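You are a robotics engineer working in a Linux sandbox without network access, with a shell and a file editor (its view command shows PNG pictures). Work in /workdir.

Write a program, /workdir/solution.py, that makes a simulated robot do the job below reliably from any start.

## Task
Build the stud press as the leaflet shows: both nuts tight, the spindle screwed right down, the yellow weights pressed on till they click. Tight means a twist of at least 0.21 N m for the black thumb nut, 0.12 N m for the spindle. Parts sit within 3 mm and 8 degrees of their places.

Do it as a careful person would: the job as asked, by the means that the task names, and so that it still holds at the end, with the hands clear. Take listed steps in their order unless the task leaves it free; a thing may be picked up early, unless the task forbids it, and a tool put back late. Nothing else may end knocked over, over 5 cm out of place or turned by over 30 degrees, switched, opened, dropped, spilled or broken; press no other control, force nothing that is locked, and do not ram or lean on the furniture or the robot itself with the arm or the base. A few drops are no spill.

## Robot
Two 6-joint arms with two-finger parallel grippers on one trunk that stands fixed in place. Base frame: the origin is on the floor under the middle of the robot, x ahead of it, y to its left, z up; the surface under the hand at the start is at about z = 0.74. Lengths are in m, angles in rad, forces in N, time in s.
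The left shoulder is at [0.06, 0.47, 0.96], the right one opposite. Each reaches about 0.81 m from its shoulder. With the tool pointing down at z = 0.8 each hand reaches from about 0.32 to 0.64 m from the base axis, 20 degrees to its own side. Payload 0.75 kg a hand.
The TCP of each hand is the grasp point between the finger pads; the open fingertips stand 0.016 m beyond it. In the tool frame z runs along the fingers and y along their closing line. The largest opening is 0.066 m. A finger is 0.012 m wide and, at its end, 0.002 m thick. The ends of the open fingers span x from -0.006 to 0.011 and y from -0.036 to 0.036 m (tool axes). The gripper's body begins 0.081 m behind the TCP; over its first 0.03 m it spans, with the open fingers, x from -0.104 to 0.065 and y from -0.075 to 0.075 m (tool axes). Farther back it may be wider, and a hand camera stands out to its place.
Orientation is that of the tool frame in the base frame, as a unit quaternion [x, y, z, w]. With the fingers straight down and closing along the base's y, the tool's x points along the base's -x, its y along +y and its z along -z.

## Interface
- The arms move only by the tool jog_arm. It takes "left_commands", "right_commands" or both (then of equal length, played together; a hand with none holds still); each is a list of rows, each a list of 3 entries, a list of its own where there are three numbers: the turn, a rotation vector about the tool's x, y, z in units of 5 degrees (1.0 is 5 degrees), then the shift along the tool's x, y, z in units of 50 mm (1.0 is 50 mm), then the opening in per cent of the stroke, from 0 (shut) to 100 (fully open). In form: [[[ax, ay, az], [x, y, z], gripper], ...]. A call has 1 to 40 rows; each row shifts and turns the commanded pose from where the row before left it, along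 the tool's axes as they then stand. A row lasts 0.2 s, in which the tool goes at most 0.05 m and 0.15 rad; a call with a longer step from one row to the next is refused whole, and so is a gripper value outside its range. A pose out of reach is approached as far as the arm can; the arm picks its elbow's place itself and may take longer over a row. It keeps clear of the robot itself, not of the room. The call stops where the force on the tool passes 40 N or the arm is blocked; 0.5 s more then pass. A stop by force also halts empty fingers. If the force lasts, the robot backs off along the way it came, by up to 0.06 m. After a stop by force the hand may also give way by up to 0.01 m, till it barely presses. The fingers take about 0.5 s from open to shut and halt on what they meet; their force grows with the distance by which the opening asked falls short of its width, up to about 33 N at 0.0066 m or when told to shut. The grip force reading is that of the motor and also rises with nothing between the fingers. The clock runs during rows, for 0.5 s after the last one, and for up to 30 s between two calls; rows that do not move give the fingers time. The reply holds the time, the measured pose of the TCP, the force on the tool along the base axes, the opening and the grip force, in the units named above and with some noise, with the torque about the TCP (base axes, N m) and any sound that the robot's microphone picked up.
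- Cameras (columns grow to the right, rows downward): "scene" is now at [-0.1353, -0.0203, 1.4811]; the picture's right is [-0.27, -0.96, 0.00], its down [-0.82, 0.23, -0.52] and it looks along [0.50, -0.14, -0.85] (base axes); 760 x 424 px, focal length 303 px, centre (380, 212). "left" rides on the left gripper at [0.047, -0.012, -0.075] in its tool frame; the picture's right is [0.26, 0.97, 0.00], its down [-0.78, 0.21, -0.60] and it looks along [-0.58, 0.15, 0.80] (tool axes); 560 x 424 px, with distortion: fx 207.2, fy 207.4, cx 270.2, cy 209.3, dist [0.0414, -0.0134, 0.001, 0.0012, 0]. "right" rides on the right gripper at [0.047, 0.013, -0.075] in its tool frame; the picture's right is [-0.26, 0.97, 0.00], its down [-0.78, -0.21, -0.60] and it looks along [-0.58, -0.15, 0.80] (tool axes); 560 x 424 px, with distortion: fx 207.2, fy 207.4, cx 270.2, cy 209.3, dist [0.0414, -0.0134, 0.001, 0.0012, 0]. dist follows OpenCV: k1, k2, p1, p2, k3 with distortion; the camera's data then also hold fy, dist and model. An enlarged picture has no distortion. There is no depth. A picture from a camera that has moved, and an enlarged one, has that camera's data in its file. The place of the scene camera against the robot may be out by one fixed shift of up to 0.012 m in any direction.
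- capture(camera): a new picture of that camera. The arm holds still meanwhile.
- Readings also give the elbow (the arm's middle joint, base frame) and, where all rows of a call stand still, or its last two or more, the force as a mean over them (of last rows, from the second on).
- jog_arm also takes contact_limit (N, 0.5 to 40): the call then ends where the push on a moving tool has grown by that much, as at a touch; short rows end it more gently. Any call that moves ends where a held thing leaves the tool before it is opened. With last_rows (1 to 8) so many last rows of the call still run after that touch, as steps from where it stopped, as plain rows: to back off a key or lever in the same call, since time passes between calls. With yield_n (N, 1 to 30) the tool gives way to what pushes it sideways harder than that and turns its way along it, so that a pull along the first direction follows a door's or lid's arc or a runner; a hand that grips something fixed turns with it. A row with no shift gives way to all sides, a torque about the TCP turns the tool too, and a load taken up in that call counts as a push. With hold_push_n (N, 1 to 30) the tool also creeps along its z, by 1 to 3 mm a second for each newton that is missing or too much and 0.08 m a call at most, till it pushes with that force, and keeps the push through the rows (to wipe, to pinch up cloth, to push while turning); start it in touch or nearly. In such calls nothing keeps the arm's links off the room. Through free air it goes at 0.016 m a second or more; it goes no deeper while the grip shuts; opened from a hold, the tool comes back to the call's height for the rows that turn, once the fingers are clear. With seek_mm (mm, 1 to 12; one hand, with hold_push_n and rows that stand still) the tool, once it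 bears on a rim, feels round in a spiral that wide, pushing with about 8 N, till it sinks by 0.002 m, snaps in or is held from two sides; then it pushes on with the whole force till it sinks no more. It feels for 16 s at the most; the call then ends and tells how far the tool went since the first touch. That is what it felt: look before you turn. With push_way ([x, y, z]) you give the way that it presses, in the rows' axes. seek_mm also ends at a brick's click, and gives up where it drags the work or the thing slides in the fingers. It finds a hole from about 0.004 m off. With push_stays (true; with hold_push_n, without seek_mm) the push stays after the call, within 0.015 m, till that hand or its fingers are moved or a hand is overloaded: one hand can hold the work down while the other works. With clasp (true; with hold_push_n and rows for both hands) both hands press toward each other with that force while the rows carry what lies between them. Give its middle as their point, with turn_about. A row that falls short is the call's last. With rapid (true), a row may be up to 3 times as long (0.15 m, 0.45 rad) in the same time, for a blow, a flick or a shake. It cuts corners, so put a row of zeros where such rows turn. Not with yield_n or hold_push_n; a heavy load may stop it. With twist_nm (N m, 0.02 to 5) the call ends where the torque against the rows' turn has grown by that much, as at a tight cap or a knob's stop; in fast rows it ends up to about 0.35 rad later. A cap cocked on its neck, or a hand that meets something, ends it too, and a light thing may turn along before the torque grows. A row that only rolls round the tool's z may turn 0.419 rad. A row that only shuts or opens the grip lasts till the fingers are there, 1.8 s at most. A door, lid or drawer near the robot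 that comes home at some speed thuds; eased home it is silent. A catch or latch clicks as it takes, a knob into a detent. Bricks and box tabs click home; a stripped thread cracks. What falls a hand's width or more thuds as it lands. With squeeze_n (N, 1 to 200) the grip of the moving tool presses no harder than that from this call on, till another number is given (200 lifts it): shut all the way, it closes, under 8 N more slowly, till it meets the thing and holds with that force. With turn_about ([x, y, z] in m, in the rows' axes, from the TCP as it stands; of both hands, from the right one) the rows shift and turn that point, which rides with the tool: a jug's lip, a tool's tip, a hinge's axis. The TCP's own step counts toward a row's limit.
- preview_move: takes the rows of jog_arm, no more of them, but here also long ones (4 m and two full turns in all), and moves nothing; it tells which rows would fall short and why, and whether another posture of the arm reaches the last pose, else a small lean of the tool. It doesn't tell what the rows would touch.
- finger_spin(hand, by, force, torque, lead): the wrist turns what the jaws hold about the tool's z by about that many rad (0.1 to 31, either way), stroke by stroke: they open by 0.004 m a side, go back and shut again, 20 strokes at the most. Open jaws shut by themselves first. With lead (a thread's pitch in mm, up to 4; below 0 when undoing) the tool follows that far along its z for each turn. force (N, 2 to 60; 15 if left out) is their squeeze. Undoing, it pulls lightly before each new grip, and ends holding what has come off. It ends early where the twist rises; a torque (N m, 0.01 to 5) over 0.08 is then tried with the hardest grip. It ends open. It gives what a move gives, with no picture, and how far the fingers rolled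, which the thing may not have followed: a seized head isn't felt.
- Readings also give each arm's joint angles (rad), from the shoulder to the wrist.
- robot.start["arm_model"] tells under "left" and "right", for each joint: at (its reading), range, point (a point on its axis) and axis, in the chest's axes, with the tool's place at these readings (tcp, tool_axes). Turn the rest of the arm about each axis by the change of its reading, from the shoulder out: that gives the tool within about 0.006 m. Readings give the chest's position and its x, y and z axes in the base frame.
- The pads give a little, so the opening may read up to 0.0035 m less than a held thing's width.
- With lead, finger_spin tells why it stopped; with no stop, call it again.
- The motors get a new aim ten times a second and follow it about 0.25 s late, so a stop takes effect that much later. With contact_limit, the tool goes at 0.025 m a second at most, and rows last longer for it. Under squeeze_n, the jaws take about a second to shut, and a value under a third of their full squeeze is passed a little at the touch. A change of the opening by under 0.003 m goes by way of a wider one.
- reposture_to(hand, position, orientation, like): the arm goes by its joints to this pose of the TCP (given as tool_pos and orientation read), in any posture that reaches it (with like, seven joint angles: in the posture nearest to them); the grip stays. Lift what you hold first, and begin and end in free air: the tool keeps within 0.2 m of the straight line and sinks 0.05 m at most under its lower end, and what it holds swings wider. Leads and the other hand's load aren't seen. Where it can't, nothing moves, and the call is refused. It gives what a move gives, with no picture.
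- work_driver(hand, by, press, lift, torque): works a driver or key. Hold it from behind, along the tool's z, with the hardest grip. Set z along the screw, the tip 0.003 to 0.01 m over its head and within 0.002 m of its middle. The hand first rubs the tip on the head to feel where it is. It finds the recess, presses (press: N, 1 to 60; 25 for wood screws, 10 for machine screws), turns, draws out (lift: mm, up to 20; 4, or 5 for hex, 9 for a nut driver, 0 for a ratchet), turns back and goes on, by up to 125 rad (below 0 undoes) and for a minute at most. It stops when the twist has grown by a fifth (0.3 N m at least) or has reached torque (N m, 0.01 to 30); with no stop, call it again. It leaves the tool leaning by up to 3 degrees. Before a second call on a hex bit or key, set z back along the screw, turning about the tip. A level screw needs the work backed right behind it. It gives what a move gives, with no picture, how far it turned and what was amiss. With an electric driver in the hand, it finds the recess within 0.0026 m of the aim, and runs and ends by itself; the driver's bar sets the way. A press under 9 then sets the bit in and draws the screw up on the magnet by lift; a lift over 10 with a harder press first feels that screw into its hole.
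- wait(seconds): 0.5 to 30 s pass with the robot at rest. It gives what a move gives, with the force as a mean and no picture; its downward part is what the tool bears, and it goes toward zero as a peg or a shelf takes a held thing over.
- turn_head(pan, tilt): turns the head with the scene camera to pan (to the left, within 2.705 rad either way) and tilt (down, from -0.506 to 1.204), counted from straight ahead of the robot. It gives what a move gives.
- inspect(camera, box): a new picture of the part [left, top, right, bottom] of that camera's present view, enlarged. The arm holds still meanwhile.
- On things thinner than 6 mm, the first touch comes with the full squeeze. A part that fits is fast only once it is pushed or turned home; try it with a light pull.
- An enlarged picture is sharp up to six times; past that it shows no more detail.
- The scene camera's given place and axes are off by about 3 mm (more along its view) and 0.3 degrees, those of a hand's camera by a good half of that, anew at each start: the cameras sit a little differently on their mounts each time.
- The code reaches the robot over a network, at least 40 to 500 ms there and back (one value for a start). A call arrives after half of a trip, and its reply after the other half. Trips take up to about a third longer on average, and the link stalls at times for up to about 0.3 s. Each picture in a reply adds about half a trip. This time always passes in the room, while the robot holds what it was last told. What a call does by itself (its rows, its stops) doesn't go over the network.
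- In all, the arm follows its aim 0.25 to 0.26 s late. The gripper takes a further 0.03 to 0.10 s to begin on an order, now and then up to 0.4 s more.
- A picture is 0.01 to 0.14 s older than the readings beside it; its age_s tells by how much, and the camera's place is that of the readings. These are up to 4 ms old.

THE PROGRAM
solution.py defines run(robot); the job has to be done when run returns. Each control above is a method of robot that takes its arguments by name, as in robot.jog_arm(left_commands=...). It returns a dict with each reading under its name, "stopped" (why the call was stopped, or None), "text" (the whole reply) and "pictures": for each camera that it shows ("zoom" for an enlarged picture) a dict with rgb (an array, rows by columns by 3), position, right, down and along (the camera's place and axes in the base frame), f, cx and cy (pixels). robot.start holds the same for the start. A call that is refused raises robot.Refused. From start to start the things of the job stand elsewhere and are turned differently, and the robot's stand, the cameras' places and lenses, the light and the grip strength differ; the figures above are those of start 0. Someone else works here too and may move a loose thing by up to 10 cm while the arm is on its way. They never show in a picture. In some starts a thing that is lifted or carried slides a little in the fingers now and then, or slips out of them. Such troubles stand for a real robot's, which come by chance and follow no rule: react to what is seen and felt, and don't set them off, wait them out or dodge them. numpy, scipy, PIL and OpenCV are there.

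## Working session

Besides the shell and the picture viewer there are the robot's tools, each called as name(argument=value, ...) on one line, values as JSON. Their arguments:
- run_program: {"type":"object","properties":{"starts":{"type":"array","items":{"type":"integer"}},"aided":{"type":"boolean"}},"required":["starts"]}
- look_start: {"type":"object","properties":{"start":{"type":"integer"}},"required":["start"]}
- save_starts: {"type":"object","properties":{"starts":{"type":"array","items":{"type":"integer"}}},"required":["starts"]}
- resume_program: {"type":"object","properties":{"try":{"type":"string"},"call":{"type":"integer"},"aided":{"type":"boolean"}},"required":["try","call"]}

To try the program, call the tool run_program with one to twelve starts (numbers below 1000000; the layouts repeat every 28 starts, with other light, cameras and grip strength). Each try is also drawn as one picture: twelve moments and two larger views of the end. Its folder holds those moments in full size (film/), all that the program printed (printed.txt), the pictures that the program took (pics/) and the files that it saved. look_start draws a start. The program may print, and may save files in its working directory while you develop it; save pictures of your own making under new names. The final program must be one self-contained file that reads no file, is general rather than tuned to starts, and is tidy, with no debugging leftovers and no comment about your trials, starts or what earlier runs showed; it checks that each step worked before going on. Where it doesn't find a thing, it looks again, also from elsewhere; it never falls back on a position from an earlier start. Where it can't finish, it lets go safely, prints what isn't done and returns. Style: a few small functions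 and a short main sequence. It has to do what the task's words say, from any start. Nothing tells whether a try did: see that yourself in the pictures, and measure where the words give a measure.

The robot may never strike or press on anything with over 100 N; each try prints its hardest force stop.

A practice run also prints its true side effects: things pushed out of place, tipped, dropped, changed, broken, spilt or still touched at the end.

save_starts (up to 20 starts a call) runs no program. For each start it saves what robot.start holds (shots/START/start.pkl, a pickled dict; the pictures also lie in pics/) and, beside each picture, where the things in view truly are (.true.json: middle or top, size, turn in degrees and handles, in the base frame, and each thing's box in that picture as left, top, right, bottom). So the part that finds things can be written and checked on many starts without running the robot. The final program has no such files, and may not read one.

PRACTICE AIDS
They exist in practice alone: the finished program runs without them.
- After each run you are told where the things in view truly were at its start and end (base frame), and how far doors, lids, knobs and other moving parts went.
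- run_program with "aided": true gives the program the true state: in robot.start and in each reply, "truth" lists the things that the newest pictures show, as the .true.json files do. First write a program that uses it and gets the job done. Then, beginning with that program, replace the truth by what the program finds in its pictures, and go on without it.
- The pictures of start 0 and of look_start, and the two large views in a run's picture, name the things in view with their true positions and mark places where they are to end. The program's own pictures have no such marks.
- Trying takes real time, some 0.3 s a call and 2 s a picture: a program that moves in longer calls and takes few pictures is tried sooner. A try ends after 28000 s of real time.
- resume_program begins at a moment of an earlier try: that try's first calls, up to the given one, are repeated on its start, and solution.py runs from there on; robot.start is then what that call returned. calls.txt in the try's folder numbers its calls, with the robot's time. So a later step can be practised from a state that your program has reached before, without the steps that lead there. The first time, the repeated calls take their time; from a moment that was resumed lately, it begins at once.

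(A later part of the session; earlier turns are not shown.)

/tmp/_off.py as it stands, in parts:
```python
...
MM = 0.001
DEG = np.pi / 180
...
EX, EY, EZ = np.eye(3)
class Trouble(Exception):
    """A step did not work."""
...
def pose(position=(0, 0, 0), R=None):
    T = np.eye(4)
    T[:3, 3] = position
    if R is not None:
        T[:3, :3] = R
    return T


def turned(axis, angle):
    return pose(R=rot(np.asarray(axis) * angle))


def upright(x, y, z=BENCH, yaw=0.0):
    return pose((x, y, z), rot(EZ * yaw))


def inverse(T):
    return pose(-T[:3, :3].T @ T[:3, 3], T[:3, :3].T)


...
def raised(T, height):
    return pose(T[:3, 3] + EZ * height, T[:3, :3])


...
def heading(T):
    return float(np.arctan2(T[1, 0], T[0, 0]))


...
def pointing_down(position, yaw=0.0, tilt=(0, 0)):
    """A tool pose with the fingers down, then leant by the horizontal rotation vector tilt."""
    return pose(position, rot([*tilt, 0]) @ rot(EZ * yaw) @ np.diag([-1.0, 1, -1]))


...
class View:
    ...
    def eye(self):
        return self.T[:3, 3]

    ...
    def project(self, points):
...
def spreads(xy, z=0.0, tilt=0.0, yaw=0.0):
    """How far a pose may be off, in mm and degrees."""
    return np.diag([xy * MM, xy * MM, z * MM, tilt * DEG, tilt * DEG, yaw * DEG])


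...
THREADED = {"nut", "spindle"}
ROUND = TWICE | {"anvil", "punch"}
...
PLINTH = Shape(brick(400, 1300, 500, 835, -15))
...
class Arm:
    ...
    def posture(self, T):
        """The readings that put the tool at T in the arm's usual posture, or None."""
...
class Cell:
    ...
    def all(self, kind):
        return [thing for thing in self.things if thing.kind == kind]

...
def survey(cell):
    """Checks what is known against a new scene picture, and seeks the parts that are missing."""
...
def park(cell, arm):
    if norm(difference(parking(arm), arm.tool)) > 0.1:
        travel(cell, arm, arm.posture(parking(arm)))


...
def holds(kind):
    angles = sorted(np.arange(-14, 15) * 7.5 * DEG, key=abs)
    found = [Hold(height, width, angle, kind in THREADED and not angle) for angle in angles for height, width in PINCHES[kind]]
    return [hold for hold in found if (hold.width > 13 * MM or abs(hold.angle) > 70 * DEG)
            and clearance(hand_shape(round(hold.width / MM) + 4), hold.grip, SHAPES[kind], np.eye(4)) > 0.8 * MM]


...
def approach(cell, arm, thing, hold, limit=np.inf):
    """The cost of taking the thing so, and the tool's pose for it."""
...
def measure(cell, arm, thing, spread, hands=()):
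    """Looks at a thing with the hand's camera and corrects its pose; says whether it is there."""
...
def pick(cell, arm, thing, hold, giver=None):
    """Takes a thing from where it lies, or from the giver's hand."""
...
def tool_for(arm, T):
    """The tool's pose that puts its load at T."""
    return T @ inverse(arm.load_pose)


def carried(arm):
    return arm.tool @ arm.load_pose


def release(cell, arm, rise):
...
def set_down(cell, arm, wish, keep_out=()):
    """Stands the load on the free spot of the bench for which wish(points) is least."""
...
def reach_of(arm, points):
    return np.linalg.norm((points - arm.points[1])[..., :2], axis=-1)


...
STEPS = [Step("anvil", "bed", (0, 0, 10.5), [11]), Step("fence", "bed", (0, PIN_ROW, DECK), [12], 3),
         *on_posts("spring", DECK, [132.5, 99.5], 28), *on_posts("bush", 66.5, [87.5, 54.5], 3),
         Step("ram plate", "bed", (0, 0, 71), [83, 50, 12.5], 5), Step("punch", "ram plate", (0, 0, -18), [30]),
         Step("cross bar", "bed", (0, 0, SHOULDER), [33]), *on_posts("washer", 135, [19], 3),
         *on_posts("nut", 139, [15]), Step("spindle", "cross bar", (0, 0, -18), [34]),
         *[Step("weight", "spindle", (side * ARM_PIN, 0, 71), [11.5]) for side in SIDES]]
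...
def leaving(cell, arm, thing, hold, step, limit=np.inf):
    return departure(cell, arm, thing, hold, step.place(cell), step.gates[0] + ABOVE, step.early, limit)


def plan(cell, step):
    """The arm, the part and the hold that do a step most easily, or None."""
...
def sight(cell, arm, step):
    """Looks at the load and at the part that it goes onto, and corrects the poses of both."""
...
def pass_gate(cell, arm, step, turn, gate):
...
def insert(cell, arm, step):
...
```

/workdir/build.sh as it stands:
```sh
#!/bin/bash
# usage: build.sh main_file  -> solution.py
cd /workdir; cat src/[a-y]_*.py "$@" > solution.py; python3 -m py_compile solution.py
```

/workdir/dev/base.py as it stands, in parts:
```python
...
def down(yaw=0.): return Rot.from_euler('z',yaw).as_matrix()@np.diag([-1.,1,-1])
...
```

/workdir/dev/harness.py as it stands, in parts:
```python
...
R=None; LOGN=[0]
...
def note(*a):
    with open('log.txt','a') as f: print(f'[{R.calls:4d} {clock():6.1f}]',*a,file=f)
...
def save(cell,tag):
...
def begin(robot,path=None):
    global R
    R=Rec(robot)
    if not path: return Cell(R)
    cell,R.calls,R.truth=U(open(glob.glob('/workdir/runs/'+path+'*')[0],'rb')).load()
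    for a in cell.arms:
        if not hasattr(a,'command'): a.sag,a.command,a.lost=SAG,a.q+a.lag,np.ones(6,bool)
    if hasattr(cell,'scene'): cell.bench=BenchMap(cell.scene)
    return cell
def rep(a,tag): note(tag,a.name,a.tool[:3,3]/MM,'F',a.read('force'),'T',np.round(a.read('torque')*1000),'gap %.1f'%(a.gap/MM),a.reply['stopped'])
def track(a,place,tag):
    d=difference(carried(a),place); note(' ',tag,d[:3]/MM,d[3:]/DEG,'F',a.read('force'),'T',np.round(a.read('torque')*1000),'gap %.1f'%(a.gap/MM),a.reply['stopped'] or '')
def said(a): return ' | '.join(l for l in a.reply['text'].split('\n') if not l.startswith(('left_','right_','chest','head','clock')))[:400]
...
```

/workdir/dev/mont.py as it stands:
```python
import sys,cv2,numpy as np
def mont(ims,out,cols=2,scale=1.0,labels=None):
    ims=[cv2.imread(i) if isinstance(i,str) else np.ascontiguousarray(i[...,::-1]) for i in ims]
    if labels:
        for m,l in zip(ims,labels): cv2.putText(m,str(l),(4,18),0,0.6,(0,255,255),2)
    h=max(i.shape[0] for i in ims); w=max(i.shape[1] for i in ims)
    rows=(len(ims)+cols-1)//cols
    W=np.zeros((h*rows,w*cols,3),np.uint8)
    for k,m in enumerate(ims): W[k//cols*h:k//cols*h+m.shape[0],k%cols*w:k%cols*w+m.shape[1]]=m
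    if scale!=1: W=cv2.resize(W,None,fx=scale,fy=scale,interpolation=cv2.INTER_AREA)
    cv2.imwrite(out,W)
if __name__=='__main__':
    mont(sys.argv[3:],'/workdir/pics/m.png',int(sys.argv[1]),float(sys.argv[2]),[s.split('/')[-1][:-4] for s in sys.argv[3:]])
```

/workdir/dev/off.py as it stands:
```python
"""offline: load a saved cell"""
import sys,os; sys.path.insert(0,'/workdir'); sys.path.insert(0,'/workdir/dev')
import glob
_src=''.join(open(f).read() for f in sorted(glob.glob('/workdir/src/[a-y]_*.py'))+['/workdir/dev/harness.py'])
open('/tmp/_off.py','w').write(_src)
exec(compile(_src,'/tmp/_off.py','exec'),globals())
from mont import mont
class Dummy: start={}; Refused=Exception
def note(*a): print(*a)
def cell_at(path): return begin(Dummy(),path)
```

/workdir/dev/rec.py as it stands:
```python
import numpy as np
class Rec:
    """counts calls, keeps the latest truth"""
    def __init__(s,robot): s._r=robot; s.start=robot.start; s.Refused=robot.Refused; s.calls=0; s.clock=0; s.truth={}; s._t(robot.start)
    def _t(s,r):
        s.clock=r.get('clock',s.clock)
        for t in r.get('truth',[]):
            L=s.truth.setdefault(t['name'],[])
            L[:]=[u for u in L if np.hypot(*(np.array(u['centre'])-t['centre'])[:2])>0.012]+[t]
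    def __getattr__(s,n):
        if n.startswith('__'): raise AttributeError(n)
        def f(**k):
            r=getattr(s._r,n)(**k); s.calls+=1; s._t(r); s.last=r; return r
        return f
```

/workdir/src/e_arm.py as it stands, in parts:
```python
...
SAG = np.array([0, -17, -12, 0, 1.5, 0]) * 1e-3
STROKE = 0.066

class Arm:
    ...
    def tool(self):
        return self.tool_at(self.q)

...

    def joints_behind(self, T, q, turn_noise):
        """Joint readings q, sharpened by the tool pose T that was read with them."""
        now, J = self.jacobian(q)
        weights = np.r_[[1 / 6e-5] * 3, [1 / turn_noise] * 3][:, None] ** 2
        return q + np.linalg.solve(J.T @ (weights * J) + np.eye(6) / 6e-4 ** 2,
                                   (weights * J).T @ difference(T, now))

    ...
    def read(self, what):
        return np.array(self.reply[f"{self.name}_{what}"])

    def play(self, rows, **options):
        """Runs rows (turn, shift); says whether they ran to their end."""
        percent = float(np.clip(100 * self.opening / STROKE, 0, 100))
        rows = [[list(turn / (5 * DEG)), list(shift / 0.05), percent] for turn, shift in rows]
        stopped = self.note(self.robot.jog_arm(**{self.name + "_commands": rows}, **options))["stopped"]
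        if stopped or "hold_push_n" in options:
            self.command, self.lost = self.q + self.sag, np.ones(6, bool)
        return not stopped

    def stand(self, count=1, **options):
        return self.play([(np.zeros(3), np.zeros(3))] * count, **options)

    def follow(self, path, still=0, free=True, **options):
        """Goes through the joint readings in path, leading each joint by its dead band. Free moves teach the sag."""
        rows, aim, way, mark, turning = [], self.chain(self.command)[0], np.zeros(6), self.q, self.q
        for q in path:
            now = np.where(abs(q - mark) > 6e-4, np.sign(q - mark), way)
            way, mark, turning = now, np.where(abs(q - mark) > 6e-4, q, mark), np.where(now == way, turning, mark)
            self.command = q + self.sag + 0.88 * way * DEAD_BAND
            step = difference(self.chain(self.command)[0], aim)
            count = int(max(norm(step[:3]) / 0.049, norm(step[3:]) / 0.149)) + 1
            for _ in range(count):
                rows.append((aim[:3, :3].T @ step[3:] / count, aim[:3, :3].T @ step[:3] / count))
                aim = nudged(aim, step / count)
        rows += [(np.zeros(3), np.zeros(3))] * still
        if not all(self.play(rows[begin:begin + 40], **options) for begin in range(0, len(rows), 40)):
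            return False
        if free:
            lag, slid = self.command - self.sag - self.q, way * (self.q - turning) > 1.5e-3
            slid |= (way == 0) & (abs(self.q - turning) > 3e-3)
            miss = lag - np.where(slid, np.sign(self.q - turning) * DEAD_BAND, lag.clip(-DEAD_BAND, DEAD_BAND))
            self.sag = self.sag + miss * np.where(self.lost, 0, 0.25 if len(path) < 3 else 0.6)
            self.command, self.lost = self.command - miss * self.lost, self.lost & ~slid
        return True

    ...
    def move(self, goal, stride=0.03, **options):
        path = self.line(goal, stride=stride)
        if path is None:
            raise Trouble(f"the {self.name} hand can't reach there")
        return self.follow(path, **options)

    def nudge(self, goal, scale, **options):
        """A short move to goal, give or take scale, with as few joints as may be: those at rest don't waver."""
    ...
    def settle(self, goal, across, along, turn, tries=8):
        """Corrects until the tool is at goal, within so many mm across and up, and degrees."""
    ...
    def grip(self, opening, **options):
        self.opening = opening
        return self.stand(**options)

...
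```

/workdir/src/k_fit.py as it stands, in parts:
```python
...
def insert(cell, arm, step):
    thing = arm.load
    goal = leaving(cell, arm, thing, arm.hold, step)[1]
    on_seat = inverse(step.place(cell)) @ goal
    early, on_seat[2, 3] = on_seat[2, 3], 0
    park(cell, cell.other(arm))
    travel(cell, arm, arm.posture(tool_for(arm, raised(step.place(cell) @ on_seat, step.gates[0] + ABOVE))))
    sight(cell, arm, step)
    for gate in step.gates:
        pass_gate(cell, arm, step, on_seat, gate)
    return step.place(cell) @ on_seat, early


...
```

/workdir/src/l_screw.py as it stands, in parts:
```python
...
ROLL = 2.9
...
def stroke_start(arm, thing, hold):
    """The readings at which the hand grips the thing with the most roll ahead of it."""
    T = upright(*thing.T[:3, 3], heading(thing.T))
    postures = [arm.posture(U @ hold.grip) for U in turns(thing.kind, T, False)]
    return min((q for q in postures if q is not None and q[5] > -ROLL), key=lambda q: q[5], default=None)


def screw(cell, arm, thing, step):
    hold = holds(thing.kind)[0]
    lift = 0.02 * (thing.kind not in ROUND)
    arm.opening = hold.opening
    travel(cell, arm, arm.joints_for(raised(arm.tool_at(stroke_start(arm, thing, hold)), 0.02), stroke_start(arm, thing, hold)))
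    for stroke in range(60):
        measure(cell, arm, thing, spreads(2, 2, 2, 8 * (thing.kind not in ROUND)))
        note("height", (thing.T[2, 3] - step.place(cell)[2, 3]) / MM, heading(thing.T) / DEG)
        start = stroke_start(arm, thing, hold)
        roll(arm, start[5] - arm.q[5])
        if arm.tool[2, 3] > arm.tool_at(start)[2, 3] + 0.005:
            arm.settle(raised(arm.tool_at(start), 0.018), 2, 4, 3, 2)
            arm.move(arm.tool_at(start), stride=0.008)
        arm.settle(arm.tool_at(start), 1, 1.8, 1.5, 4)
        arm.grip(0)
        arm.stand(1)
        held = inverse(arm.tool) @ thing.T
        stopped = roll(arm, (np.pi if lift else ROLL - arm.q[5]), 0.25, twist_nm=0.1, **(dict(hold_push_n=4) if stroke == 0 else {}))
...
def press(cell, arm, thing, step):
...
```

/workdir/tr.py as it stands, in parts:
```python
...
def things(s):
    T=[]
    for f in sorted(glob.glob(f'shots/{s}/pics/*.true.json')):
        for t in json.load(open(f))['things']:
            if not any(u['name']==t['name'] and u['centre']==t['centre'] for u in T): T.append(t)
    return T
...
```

View /workdir/runs/026_start13/film.png

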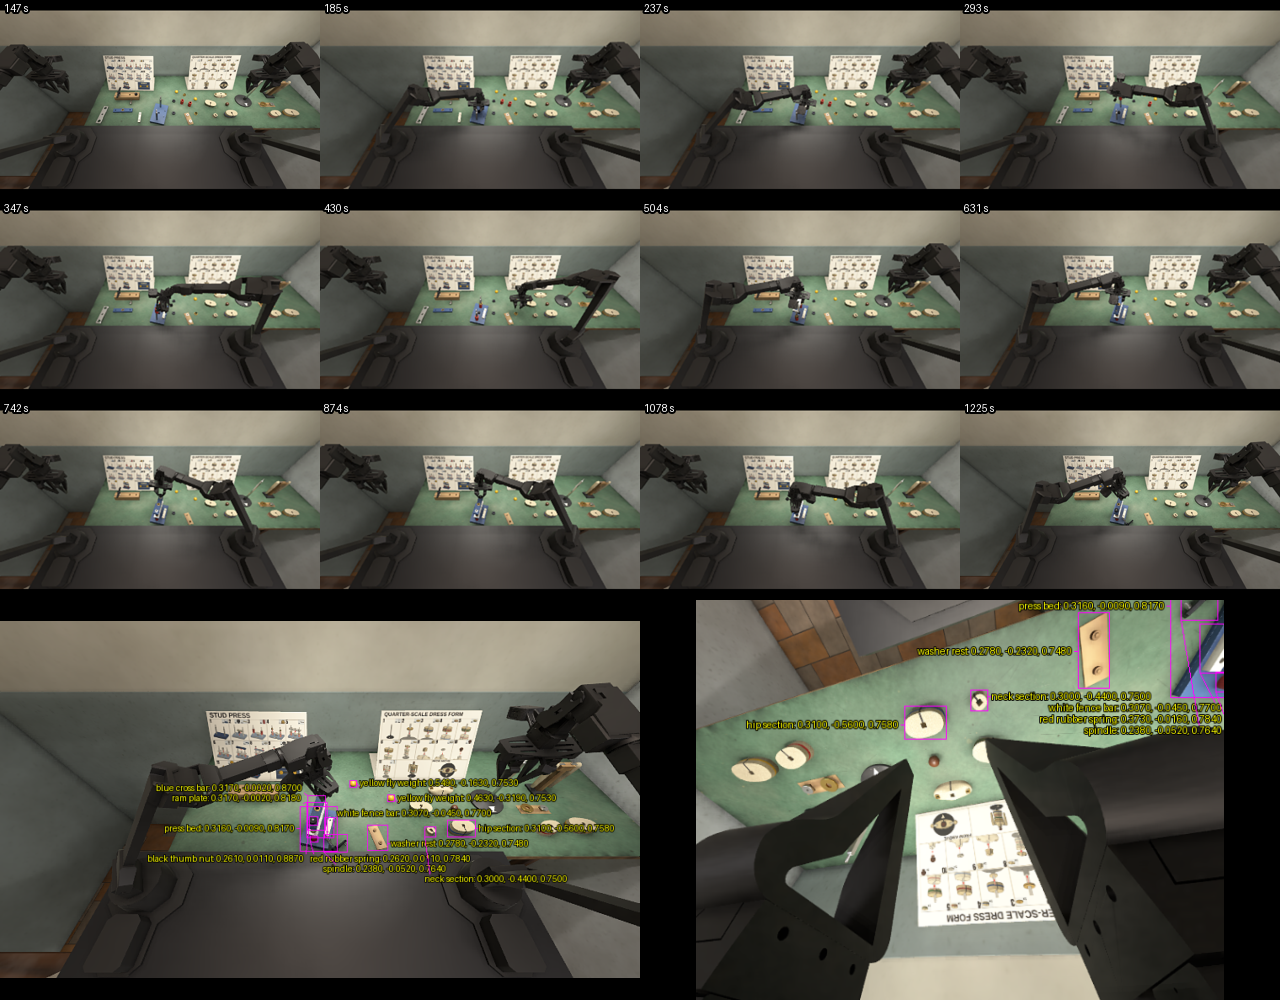

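```bash
cd /workdir; python3 - <<'E'
import re
p='src/e_arm.py'; s=open(p).read()
s=s.replace('''        if stopped or "hold_push_n" in options:
''','''        if stopped or "hold_push_n" in options or "out of reach" in self.reply["text"]:
''')
s=s.replace('''            self.sag = self.sag + miss * np.where(self.lost, 0, 0.25 if len(path) < 3 else 0.6)
            self.command, self.lost = self.command - miss * self.lost, self.lost & ~slid
''','''            miss *= np.where(self.lost, 1, 0.25 if len(path) < 3 else 0.6)
            sag = np.where(self.lost, self.sag, (self.sag + miss).clip(SAG - SAG_RANGE, SAG + SAG_RANGE))
            self.command, self.sag, self.lost = self.command - miss + sag - self.sag, sag, self.lost & ~slid
''')
s=s.replace('''STROKE = 0.066''','''SAG_RANGE = np.array([3, 10, 9, 5, 5, 4]) * 1e-3
STROKE = 0.066''')
open(p,'w').write(s)
p='dev/harness.py'; s=open(p).read()
s=s.replace("    if hasattr(cell,'scene')","    cell.fixtures[0].shape=PLINTH\n    if hasattr(cell,'scene')")
open(p,'w').write(s)
E
cat > dev/x11.py <<'E'
def side(cell,tag,point,half=24):
    u=cell.wide.project(point); box=[int(v) for v in (u[0]-half*2,u[1]-half*1.5,u[0]+half*2,u[1]+half*1.5)]
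    r=R.inspect(camera='scene',box=box); cv2.imwrite(f's{R.calls:04d}_{tag}.jpg',r['pictures']['zoom']['rgb'][...,::-1])
    for t in r.get('truth',[]):
        if any(k in t['name'] for k in ('nut','spindle','weight','bed')): note('   truth',{k:v for k,v in t.items() if k not in('box','size')})
def truth(arm,*keys):
    r=R.capture(camera=arm.name)
    for t in r.get('truth',[]):
        if any(k in t['name'] for k in keys): note('   truth',{k:v for k,v in t.items() if k not in('box','size')})
def roll(arm, by, rate=0.4, **options):
    count = int(abs(by) / rate) + 1
    arm.command = arm.command + np.eye(6)[5] * by
    return not arm.play([(EZ * by / count, np.zeros(3))] * count, **options)
def start_thread(cell,arm,step,place):
    for attempt in range(4):
        side(cell,'in',place[:3,3]+EZ*0.04)
        roll(arm,-ROLL-arm.q[5],0.3,hold_push_n=2); track(arm,place,'back'); note(said(arm))
        side(cell,'back',place[:3,3]+EZ*0.04)
        for k in range(4):
            roll(arm,1.45,0.25,hold_push_n=4,twist_nm=0.12); track(arm,place,'fwd'); note(said(arm))
        side(cell,'fwd',place[:3,3]+EZ*0.04)
        z=arm.tool[2,3]
        arm.nudge(raised(arm.tool,0.005),spreads(2,1,3,3).diagonal(),free=False); track(arm,place,'pull')
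        if arm.tool[2,3]-z<0.0028:
            arm.follow([arm.q],free=False); return
        arm.move(raised(arm.tool,0.01)); sight(cell,arm,step)
        turn=upright(0,0,0,heading(inverse(step.place(cell))@carried(arm)))
        pass_gate(cell,arm,step,turn,step.gates[0]-2*MM*(step.kind=='spindle'))
    raise Trouble('thread')
def thread_on(cell,arm,step):
    place,_=insert(cell,arm,step)
    start_thread(cell,arm,step,place)
    thing=release(cell,arm,0.02); measure(cell,arm,thing,spreads(1.5,4,3,5*(thing.kind not in ROUND))); thing.fitted=True
    note('height',(thing.T[2,3]-place[2,3])/MM); truth(arm,step.kind)
def probe(cell,arm,thing):
    for twist in ((0.15,0.2,0.23,0.26,0.3,0.35) if thing.kind=='nut' else (0.13,0.16,0.2)):
        if thing.kind=='nut':
            arm.grip(0.04); truth(arm,'nut','bed'); roll(arm,-0.7 if arm.q[5]>0 else 0.05); arm.settle(pose(thing.T[:3,3]*(1,1,0)+EZ*arm.tool[2,3],arm.tool[:3,:3]),0.8,2,2,3); arm.grip(0); arm.stand(1)
        q=arm.q[5]; s=roll(arm,min(1.0,3-q),0.05,twist_nm=twist); rep(arm,f'twist {twist}'); note(said(arm),'rolled',round(arm.q[5]-q,3),arm.read('grasp_force'))
        truth(arm,thing.kind,'bed')
    if thing.kind=='nut':
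        arm.grip(0.04); roll(arm,-arm.q[5])
        for tq in (0.25,0.35):
            arm.note(R.finger_spin(hand=arm.name,by=1.0,force=60,torque=tq,lead=1.25)); note('spin',said(arm)); truth(arm,'nut','bed')
        arm.command,arm.lost=arm.q+arm.sag,np.ones(6,bool); arm.opening=0.04
def run(robot):
    cell=begin(robot,'016_start13/state_0088')
    cell.things.remove(cell.bed); survey(cell)
    for k in (8,9,11,13,14,15):
        step=STEPS[k]
        for attempt in range(3):
            try:
                arm,thing,hold=plan(cell,step)
                if step.kind in THREADED: hold=holds(step.kind)[0]
                note('STEP',step.kind,arm.name,hold.angle/DEG)
                pick(cell,arm,thing,hold)
                (thread_on if step.kind in THREADED else put_on)(cell,arm,step); break
            except Trouble as e:
                note('TROUBLE',e)
                arm.move(raised(arm.tool,0.03))
                if arm.load: set_down(cell,arm,lambda s:abs(reach_of(arm,s)-0.38)/0.1)
                survey(cell)
        if step.kind in THREADED: screw(cell,arm,thing,step)
        if step.kind=='weight': press(cell,arm,thing,step); truth(arm,'weight','spindle')
        save(cell,f's{k}')
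    for arm in cell.arms: park(cell,arm)
E
sed -i 's/stopped = roll(arm, (np.pi if lift else ROLL - arm.q\[5\]), 0.25, twist_nm=0.1, .*/stopped = roll(arm, min(np.pi if lift else 6, ROLL - arm.q[5]), 0.3, twist_nm=0.1)/' src/l_screw.py; grep -n "stopped = " src/l_screw.py
cat > /tmp/a.py <<'E'
from off import *
cell=cell_at('026_start13/state_0795')
t=cell.all('spindle')[0]
for h in holds('spindle')[:4]: print(h.angle/DEG,h.width,[approach(cell,a,t,h)[0] for a in cell.arms],[leaving(cell,a,t,h,STEPS[13])[0] for a in cell.arms])
for h in holds('nut')[:2]: print(h.angle/DEG,h.width)
E
./py /tmp/a.py 2>&1 | tail; ./build.sh dev/harness.py dev/x11.py
```

```text
37:        stopped = roll(arm, min(np.pi if lift else 6, ROLL - arm.q[5]), 0.3, twist_nm=0.1)
0.0 0.021500000000000002 [np.float64(0.003704201427269022), inf] [np.float64(0.15990453356376055), np.float64(0.0285204982660694)]
-7.499999999999999 0.021500000000000002 [np.float64(0.09098476351869264), inf] [np.float64(0.01060571832558516), np.float64(0.03532650550490337)]
7.499999999999999 0.021500000000000002 [np.float64(0.09983332618891648), inf] [np.float64(0.1517709577993405), np.float64(0.10232602176736816)]
-14.999999999999998 0.021500000000000002 [np.float64(0.44056915072411496), inf] [np.float64(0.017277671992975238), np.float64(0.04772477749784179)]
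0.0 0.027600000000000003
-7.499999999999999 0.027600000000000003
```

resume_program(try="016_start13", call=88, aided=true)

```text
start 13: the program crashed; ended at 284 s after 105 calls; force stops 0; side effects: press nut1 is still touched; picture: runs/027_start13/film.png
truly, at the start (base frame, m): press bed middle [0.397, 0.015, 0.817], turned 113.0 degrees; black anvil die middle [0.487, 0.193, 0.783], turned -90.0 degrees; white fence bar middle [0.273, 0.095, 0.748], turned 98.0 degrees; ram plate middle [0.312, 0.439, 0.746], turned -6.0 degrees; steel punch die middle [0.43, 0.234, 0.751], turned -88.0 degrees; blue cross bar middle [0.35, 0.286, 0.748], turned -89.0 degrees; red rubber spring middle [0.401, -0.257, 0.762], turned -158.0 degrees; brass guide bush middle [0.321, -0.296, 0.748], turned -115.0 degrees; thick washer middle [0.251, -0.238, 0.755], turned -77.0 degrees; red rubber spring middle [0.425, -0.197, 0.762], turned 113.0 degrees; brass guide bush middle [0.515, -0.233, 0.748], turned 81.0 degrees; thick washer middle [0.305, -0.225, 0.755], turned -77.0 degrees; black thumb nut middle [0.323, -0.12, 0.747], turned -137.0 degrees; black thumb nut middle [0.444, -0.13, 0.747], turned 48.0 degrees; spindle middle [0.487, 0.333, 0.787], turned 0.0 degrees; yellow fly weight middle [0.463, -0.319, 0.753], turned -62.0 degrees
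truly, at the end (base frame, m): press bed middle [0.318, -0.005, 0.819], turned 167.0 degrees; black anvil die middle [0.487, 0.193, 0.783], turned -90.0 degrees; white fence bar middle [0.285, 0.144, 0.748], turned -180.0 degrees; ram plate middle [0.312, 0.439, 0.746], turned -6.0 degrees; steel punch die middle [0.43, 0.234, 0.751], turned -88.0 degrees; blue cross bar middle [0.319, 0.003, 0.872], turned 168.0 degrees; red rubber spring middle [0.401, -0.257, 0.762], turned -158.0 degrees; brass guide bush middle [0.321, -0.296, 0.748], turned -115.0 degrees; thick washer middle [0.249, -0.239, 0.755], turned -77.0 degrees; red rubber spring middle [0.425, -0.197, 0.762], turned 113.0 degrees; brass guide bush middle [0.515, -0.233, 0.748], turned 81.0 degrees; thick washer middle [0.376, -0.009, 0.88], turned -118.0 degrees; black thumb nut middle [0.323, -0.12, 0.747], turned -137.0 degrees; black thumb nut middle [0.377, -0.009, 0.896], turned 46.0 degrees; spindle middle [0.487, 0.333, 0.787], turned 0.0 degrees; yellow fly weight middle [0.463, -0.319, 0.753], turned -62.0 degrees
Traceback (most recent call last):
  File "solution.py", line 1788, in run
    (thread_on if step.kind in THREADED else put_on)(cell,arm,step); break
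    ~~~~~~~~~~~~~~~~~~~~~~~~~~~~~~~~~~~~~~~~~~~~~~~~^^^^^^^^^^^^^^^
  File "solution.py", line 1764, in thread_on
    thing=release(cell,arm,0.02); measure(cell,arm,thing,spreads(1.5,4,3,5*(thing.kind not in ROUND))); thing.fitted=True
  File "solution.py", line 1311, in release
    arm.move(raised(arm.tool, rise), stride=0.012)
    ~~~~~~~~^^^^^^^^^^^^^^^^^^^^^^^^^^^^^^^^^^^^^^
  File "solution.py", line 747, in move
    raise Trouble(f"the {self.name} hand can't reach there")
<run_path>.Trouble: the right hand can't reach there

During handling of the above exception, another exception occurred:

Traceback (most recent call last):
  File "solution.py", line 1791, in run
    arm.move(raised(arm.tool,0.03))
    ~~~~~~~~^^^^^^^^^^^^^^^^^^^^^^^
  File "solution.py", line 747, in move
    raise Trouble(f"the {self.name} hand can't reach there")
<run_path>.Trouble: the right hand can't reach there
```

```bash
cd /workdir; cut -c1-200 runs/027_start13/log.txt | tail -60; ./py -c "
import pickle,numpy as np
np.set_printoptions(precision=0,suppress=True,linewidth=170)
P=pickle.load(open('runs/027_start13/plays.pkl','rb'))
for p in P[-14:]:
    print(p['call'],np.round(p['q']*100),(p['c']-p['q'])*1000,p['sag']*1000,len(p['rows']),p['F'])
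"
```

```text
[ 116  183.7]   over 33.0 True [ 0.14  0.37 34.74] [0.38 0.69 0.11] F [ 3.3 -5.9 -4.5] T [-30. -40. -10.] gap 31.8 
[ 117  184.7]   down [-0.   -0.31 32.37] [0.25 0.84 0.15] F [ 0.  -0.7 -3.1] T [50.  0. 10.] gap 31.8 
[ 118  185.7]   down [ 0.19 -0.29 30.68] [0.28 0.85 0.16] F [ 0.6  0.2 -0.4] T [100. 220. -50.] gap 31.8 
[ 119  186.6]   down [-0.08  0.69 25.58] [0.67 1.04 0.18] F [-1.7  1.1 -3.8] T [ -70.  -40. -120.] gap 31.8 
[ 120  188.6]   seat [ 0.1   0.09 -0.56] [-0.03  0.28  0.34] F [ 0.3 -0.3  5.9] T [140. 190.  50.] gap 31.8 
[ 120  188.6] left joints allow a turn about the tool's z of: [0.698, -5.411]
[ 125  192.4] measure cross bar [310.32  -4.48 860.43] lean 1.1 d [-0.72 -0.07 -0.57] [0.53 0.95 0.18] q 0.50 c 0.25/0.49
[ 125  192.4] height -0.5716420555718082
[ 125  192.4] saved s8
[ 125  192.4] STEP washer right 0.0
[ 129  208.4] measure washer [ 298.33 -226.07  753.  ] lean 0.0 d [0.58 0.13 0.  ] [0. 0. 0.] q 0.51 c 0.88/0.88
[ 132  211.2] measure washer [ 298.32 -226.09  753.  ] lean 0.0 d [-0.01 -0.01  0.  ] [0. 0. 0.] q 0.57 c 0.44/0.44
[ 136  214.5] measure washer [ 297.52 -225.9   752.63] lean 1.1 d [-0.8   0.18 -0.37] [ 0.18 -1.06 -0.  ] q 0.59 c 0.50/0.50
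[ 140  221.3] load washer [363.43 -18.69 899.19] lean 0.3 d [-0.41 -0.04  0.79] [-0.21 -0.42 -0.  ] q 0.51 
[ 141  221.3] base bed [311.56  -3.94 740.  ] lean 0.0 d [0.53 0.47 0.  ] [ 0.   0.  -0.1] q 0.56 c 0.00/0.00
[ 145  226.7]   over 19.0 True [-0.01 -0.12 20.14] [ 0.47 -0.17 -0.05] F [ 3.   3.5 -1.5] T [-30. -20.  30.] gap 20.6 
[ 146  227.7]   down [ 0.57 -0.13 19.13] [ 0.49 -0.3  -0.06] F [0.3 0.3 1.1] T [ 30.  20. -10.] gap 20.6 
[ 147  228.7]   down [ 0.71  0.16 17.04] [ 0.43 -0.27 -0.05] F [-0.4 -0.1  1.1] T [-40.  50.   0.] gap 20.6 
[ 148  229.7]   down [ 0.91  0.18 15.25] [ 0.41 -0.26 -0.06] F [-0.3 -0.4  3.1] T [-70.  80. -10.] gap 20.6 
[ 149  231.3]   seat [ 0.31 -1.08  1.  ] [ 0.06 -0.16 -0.06] F [1.8 1.  3.9] T [-60.  60.  20.] gap 20.6 
[ 149  231.3] right joints allow a turn about the tool's z of: [1.571, -4.538]
[ 154  235.3] measure washer [367.66 -18.83 874.9 ] lean 1.2 d [-0.25 -1.14 -0.1 ] [ 0.31 -1.14  0.  ] q 0.60 c 0.62/0.62
[ 154  235.3] height -0.10421186743103661
[ 154  235.3] saved s9
[ 154  235.3] STEP nut right 0.0
[ 157  242.0] measure nut [ 437.41 -131.6   740.  ] lean 0.0 d [0.84 0.23 0.  ] [0. 0. 0.] q 0.54 c 0.85/1.00
[ 160  244.8] measure nut [ 436.96 -131.53  740.  ] lean 0.0 d [-0.45  0.07  0.  ] [0. 0. 0.] q 0.56 c 0.85/1.00
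[ 165  249.1] measure nut [ 436.54 -132.55  740.17] lean 0.2 d [-0.42 -1.02  0.17] [-0.22 -0.    0.  ] q 0.63 c 0.88/0.95
[ 169  255.2] load nut [366.4  -16.7  916.81] lean 0.8 d [ 0.16  0.1  -0.52] [ 0.11 -0.27 -0.04] q 0.56 
[ 170  255.2] base bed [311.39  -3.63 740.  ] lean 0.0 d [-0.18  0.31  0.  ] [ 0.    0.   -0.12] q 0.56 c 0.00/0.00
[ 179  266.1]   over 15.0 False [-0.29 -0.12 15.94] [0.15 0.23 0.22] F [ 1.1  2.2 -1.6] T [50. 40. 10.] gap 26.5 
[ 180  267.1]   down [-0.62 -0.74 14.5 ] [-0.06  0.4   0.24] F [-1.8 -2.7  1.6] T [ 0. 40.  0.] gap 26.5 
[ 181  268.1]   down [-0.14  0.34 10.28] [-0.05  0.45  0.04] F [-0.3  0.   1. ] T [-30. -30.  30.] gap 26.5 
[ 182  268.1]    truth {'name': 'press bed', 'centre': [0.316, -0.009, 0.817], 'yaw': 166.0, 'tilt': 0, 'foot_top_z': [0.74, 0.894]}
[ 182  268.1]    truth {'name': 'black thumb nut', 'centre': [0.323, -0.12, 0.747], 'yaw': -137.0, 'tilt': 0, 'foot_top_z': [0.74, 0.754]}
[ 182  268.1]    truth {'name': 'black thumb nut', 'centre': [0.374, -0.016, 0.896], 'yaw': 34.0, 'tilt': 1, 'foot_top_z': [0.889, 0.903]}
[ 182  268.1]    truth {'name': 'spindle', 'centre': [0.487, 0.333, 0.787], 'yaw': 0.0, 'tilt': 0, 'foot_top_z': [0.746, 0.829]}
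[ 182  268.1]    truth {'name': 'yellow fly weight', 'centre': [0.463, -0.319, 0.753], 'yaw': -62.0, 'tilt': 0, 'foot_top_z': [0.74, 0.766]}
[ 183  271.1]   back [  7.51 -16.59  10.16] [  0.35   3.9  123.24] F [1.7 0.4 2.1] T [ 0. 10. 40.] gap 0.0 stopped in row 9 (right hand): the held thing left the tool; the commanded pose is now the me
[ 183  271.1] right joints allow a turn about the tool's z of: [3.84, -2.094] | stopped in row 9 (right hand): the held thing left the tool; the commanded pose is now the measured one
[ 184  271.1]    truth {'name': 'press bed', 'centre': [0.316, -0.008, 0.817], 'yaw': 167.0, 'tilt': 0, 'foot_top_z': [0.74, 0.894]}
[ 184  271.1]    truth {'name': 'black thumb nut', 'centre': [0.323, -0.12, 0.747], 'yaw': -137.0, 'tilt': 0, 'foot_top_z': [0.74, 0.754]}
[ 184  271.1]    truth {'name': 'black thumb nut', 'centre': [0.374, -0.016, 0.894], 'yaw': 46.0, 'tilt': 0, 'foot_top_z': [0.887, 0.901]}
[ 184  271.1]    truth {'name': 'spindle', 'centre': [0.487, 0.333, 0.787], 'yaw': 0.0, 'tilt': 0, 'foot_top_z': [0.746, 0.829]}
[ 184  271.1]    truth {'name': 'yellow fly weight', 'centre': [0.463, -0.319, 0.753], 'yaw': -62.0, 'tilt': 0, 'foot_top_z': [0.74, 0.766]}
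[ 185  273.5]   fwd [  8.7  -14.97   8.35] [-1.46  1.71 40.08] F [3.  1.9 6.2] T [-40.  40.  70.] gap 0.0 
[ 185  273.5] right joints allow a turn about the tool's z of: [2.443, -3.491]
[ 186  276.3]   fwd [  3.42 -19.67  10.04] [ -4.01   0.15 -42.87] F [-5.3 -6.3  8.1] T [-70. 100. 180.] gap 0.0 
[ 186  276.3] right joints allow a turn about the tool's z of: [1.047, -5.061]
[ 187  278.1]   fwd [ -4.47 -15.73  11.36] [  -4.77   -1.91 -103.23] F [-9.  -9.3  6.1] T [-20. -30. 100.] gap 0.0 
[ 187  278.1] right hand out of reach, approached as far as the arm can: row 5 (row 5: joint 6 at its end (1 is at the shoulder); short by 0.0 m and 0.14 rad) | right joints allow a turn about the too
[ 188  279.1]   fwd [ -4.47 -15.73  11.36] [  -4.77   -1.91 -103.33] F [ -8.9 -10.4   4.5] T [-80.  20. 130.] gap 0.0 
[ 188  279.1] right hand out of reach, approached as far as the arm can: row 1 (row 1: joint 6 at its end (1 is at the shoulder); short by 0.0 m and 0.244 rad) | right joints allow a turn about the to
[ 189  279.1]    truth {'name': 'press bed', 'centre': [0.318, -0.004, 0.82], 'yaw': 167.0, 'tilt': 3, 'foot_top_z': [0.74, 0.9]}
[ 189  279.1]    truth {'name': 'black thumb nut', 'centre': [0.323, -0.12, 0.747], 'yaw': -137.0, 'tilt': 0, 'foot_top_z': [0.74, 0.754]}
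[ 189  279.1]    truth {'name': 'black thumb nut', 'centre': [0.376, -0.007, 0.897], 'yaw': 46.0, 'tilt': 3, 'foot_top_z': [0.889, 0.905]}
[ 189  279.1]    truth {'name': 'spindle', 'centre': [0.487, 0.333, 0.787], 'yaw': 0.0, 'tilt': 0, 'foot_top_z': [0.746, 0.829]}
[ 189  279.1]    truth {'name': 'yellow fly weight', 'centre': [0.463, -0.319, 0.753], 'yaw': -62.0, 'tilt': 0, 'foot_top_z': [0.74, 0.766]}
[ 190  280.5]   pull [ -4.5  -15.77  11.48] [  -4.8    -1.93 -103.5 ] F [-7.3 -4.5 -0.4] T [-30.  70.  70.] gap 0.0 
[ 193  283.6] TROUBLE the right hand can't reach there
177 [ 97.  76.  87.   2. 148. 125.] [  1. -29. -19.  -3.   5.   1.] [  1. -13. -20.  -3.   5.   1.] 1 [ 2.  2. -2.]
178 [ 97.  76.  87.   2. 148. 125.] [  1. -29. -19.  -3.   5.   1.] [  1. -13. -20.  -3.   5.   1.] 1 [ 2.  2. -1.]
179 [ 97.  76.  87.   2. 148. 125.] [  1. -29. -19.  -3.   5.   1.] [  1. -13. -20.  -3.   5.   1.] 1 [ 1.  2. -2.]
180 [ 97.  77.  87.   2. 148. 125.] [  1.   2. -20.  -3.   4.   1.] [  1. -13. -20.  -3.   5.   1.] 1 [-2. -3.  2.]
181 [ 97.  77.  87.   2. 147. 125.] [  1.  -1. -19.  -4.   3.   6.] [  1. -13. -20.  -3.   5.   1.] 1 [-0.  0.  1.]
183 [ 95.  77.  87.  -0. 151. -92.] [   24.    -1.   -20.    15.   -32. -1974.] [  1. -13. -20.  -3.   5.   1.] 14 [2. 0. 2.]
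185 [ 95.  77.  88.  -0. 150.  53.] [  2. -13. -26.  -5.  16.  -1.] [  1. -13. -20.  -3.   5.   1.] 6 [3. 2. 6.]
186 [ 95.  77.  89.   0. 152. 198.] [ -3.  -7. -27.  -7. -21.  -1.] [  1. -13. -20.  -3.   5.   1.] 6 [-5. -6.  8.]
187 [ 96.  77.  89.   1. 153. 305.] [-12. -11. -20. -12.   3. 384.] [  1. -13. -20.  -3.   5.   1.] 6 [-9. -9.  6.]
188 [ 96.  77.  89.   1. 153. 305.] [   1.  -13.  -20.   -3.    5. 1449.] [  1. -13. -20.  -3.   5.   1.] 6 [ -9. -10.   4.]
190 [ 96.  77.  89.   1. 153. 306.] [  1. -36. -19.  -3.   4.  -2.] [  1. -13. -20.  -3.   5.   1.] 1 [-7. -4. -0.]
191 [ 96.  77.  89.   1. 153. 306.] [  1. -13. -20.  -3.   7.   0.] [  1. -13. -20.  -3.   5.   1.] 1 [-6. -4.  8.]
192 [ 95.  77.  89.   1. 153. 306.] [ 12. -13. -21.   1.   7.  -2.] [  1. -13. -20.  -3.   5.   1.] 1 [ -9. -12.   2.]
193 [ 95.  77.  89.   1. 153. 306.] [ 12. -13. -21.   1.   7.  -2.] [  1. -13. -20.  -3.   5.   1.] 1 [ -9. -12.   2.]
```

```bash
cd /workdir; python3 - <<'E'
p='dev/x11.py'; s=open(p).read()
s=s.replace("""        roll(arm,-ROLL-arm.q[5],0.3,hold_push_n=2); track(arm,place,'back'); note(said(arm))
        side(cell,'back',place[:3,3]+EZ*0.04)
        for k in range(4):
            roll(arm,1.45,0.25,hold_push_n=4,twist_nm=0.12); track(arm,place,'fwd'); note(said(arm))
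""","""        for k in range(4):
            s=roll(arm,min(1.4,ROLL-arm.q[5]),0.25,hold_push_n=3,twist_nm=0.12); track(arm,place,'fwd'); note(said(arm))
            if s: break
        if arm.gap<0.01: raise Trouble('left')
""")
s=s.replace("""        arm.move(raised(arm.tool,0.01)); sight(cell,arm,step)
""","""        arm.move(raised(arm.tool,0.014)); roll(arm,-2.85-arm.q[5]); sight(cell,arm,step)
""")
s=s.replace("min(1.0,3-q),0.05","min(0.55,2.95-q),0.05")
open(p,'w').write(s)
p='src/k_fit.py'; s=open(p).read()
s=s.replace("""    on_seat = inverse(step.place(cell)) @ goal
""","""    if thing.kind in THREADED:
        goal = goal @ turned(EZ, arm.posture(tool_for(arm, goal))[5] + ROLL - 0.05)
    on_seat = inverse(step.place(cell)) @ goal
""")
open(p,'w').write(s)
E
cat > /tmp/a.py <<'E'
from off import *
cell=cell_at('026_start13/state_0795')
a=cell.arms[0]; T=pointing_down((0.31,0,0.92)); print(a.posture(T)); print(a.posture(pointing_down((0.31,0,0.92),0.5)))
E
./py /tmp/a.py 2>&1 | tail; ./build.sh dev/harness.py dev/x11.py
```

```text
[ 1.09  0.69  1.   -0.05  1.44  1.01]
[ 1.09  0.69  1.   -0.05  1.44  1.5 ]
```

```bash
cd /workdir; python3 - <<'E'
p='dev/x11.py'; s=open(p).read()
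a=s.index('def roll('); b=s.index('def start_thread')
s=s[:a]+s[b:]
s=s.replace('arm.q[5]','arm.wound()')
open(p,'w').write(s)
p='src/l_screw.py'; s=open(p).read()
s=s.replace("arm.command + np.eye(6)[5] * by","arm.command - np.eye(6)[5] * arm.side * by")
s=s.replace("q is not None and q[5] > -ROLL), key=lambda q: q[5],","q is not None and arm.wound(q) > -ROLL), key=arm.wound,")
s=s.replace("start[5] - arm.q[5]","arm.wound(start) - arm.wound()").replace("arm.q[5]","arm.wound()")
open(p,'w').write(s)
p='src/k_fit.py'; s=open(p).read()
s=s.replace("arm.posture(tool_for(arm, goal))[5] + ROLL","arm.wound(arm.posture(tool_for(arm, goal))) + ROLL")
open(p,'w').write(s)
p='src/e_arm.py'; s=open(p).read()
s=s.replace('''    def joints_behind(''','''    def wound(self, q=None):
        """How far the wrist is rolled in the direction that screws things down."""
        return -self.side * (self.q if q is None else q)[5]

    def joints_behind(''')
open(p,'w').write(s)
E
cat > /tmp/a.py <<'E'
from off import *
cell=cell_at('026_start13/state_0795')
for a in cell.arms:
    h=holds('spindle')[0]; goal=upright(0.31,0,0.86,0.3)
    goal=goal@turned(EZ,a.wound(a.posture(goal@h.grip))+ROLL-0.05); q=a.posture(goal@h.grip); print(q,a.wound(q), a.wound(a.posture(goal@h.grip@turned(EZ,0.3))))
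E
./py /tmp/a.py 2>&1 | tail; ./build.sh dev/harness.py dev/x11.py
```

```text
[ 1.09  0.68  0.96 -0.05  1.48  2.85] -2.8499317526098746 -2.5499171543914763
[ 1.08  0.68  0.96  0.01  1.47 -2.85] -2.8498004579836524 -2.54976036170292
```

resume_program(try="016_start13", call=88, aided=true)

```text
start 13: the program crashed; ended at 759 s after 419 calls; force stops 0; side effects: none; picture: runs/028_start13/film.png
truly, at the start (base frame, m): press bed middle [0.397, 0.015, 0.817], turned 113.0 degrees; black anvil die middle [0.487, 0.193, 0.783], turned -90.0 degrees; white fence bar middle [0.273, 0.095, 0.748], turned 98.0 degrees; ram plate middle [0.312, 0.439, 0.746], turned -6.0 degrees; steel punch die middle [0.43, 0.234, 0.751], turned -88.0 degrees; blue cross bar middle [0.35, 0.286, 0.748], turned -89.0 degrees; red rubber spring middle [0.401, -0.257, 0.762], turned -158.0 degrees; brass guide bush middle [0.321, -0.296, 0.748], turned -115.0 degrees; thick washer middle [0.251, -0.238, 0.755], turned -77.0 degrees; red rubber spring middle [0.425, -0.197, 0.762], turned 113.0 degrees; brass guide bush middle [0.515, -0.233, 0.748], turned 81.0 degrees; thick washer middle [0.305, -0.225, 0.755], turned -77.0 degrees; black thumb nut middle [0.323, -0.12, 0.747], turned -137.0 degrees; black thumb nut middle [0.444, -0.13, 0.747], turned 48.0 degrees; spindle middle [0.487, 0.333, 0.787], turned 0.0 degrees; yellow fly weight middle [0.463, -0.319, 0.753], turned -62.0 degrees
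truly, at the end (base frame, m): press bed middle [0.316, -0.009, 0.817], turned 166.0 degrees; black anvil die middle [0.487, 0.193, 0.783], turned -90.0 degrees; white fence bar middle [0.285, 0.144, 0.748], turned -180.0 degrees; ram plate middle [0.312, 0.439, 0.746], turned -6.0 degrees; steel punch die middle [0.43, 0.234, 0.751], turned -88.0 degrees; blue cross bar middle [0.317, -0.003, 0.87], turned 167.0 degrees; red rubber spring middle [0.401, -0.257, 0.762], turned -158.0 degrees; brass guide bush middle [0.321, -0.296, 0.748], turned -115.0 degrees; thick washer middle [0.251, -0.238, 0.755], turned -77.0 degrees; red rubber spring middle [0.425, -0.197, 0.762], turned 113.0 degrees; brass guide bush middle [0.515, -0.233, 0.748], turned 81.0 degrees; thick washer middle [0.374, -0.016, 0.878], turned -119.0 degrees; black thumb nut middle [0.323, -0.12, 0.747], turned -137.0 degrees; black thumb nut middle [0.374, -0.017, 0.887], turned -129.0 degrees; spindle middle [0.317, -0.003, 0.886], turned 107.0 degrees; yellow fly weight middle [0.331, -0.049, 0.93], turned -53.0 degrees
Traceback (most recent call last):
  File "solution.py", line 1797, in run
    if step.kind=='weight': press(cell,arm,thing,step); truth(arm,'weight','spindle')
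                            ~~~~~^^^^^^^^^^^^^^^^^^^^^
  File "solution.py", line 1655, in press
    arm.move(raised(top, 0.012), stride=0.01)
    ~~~~~~~~^^^^^^^^^^^^^^^^^^^^^^^^^^^^^^^^^
  File "solution.py", line 751, in move
    raise Trouble(f"the {self.name} hand can't reach there")
<run_path>.Trouble: the right hand can't reach there
```

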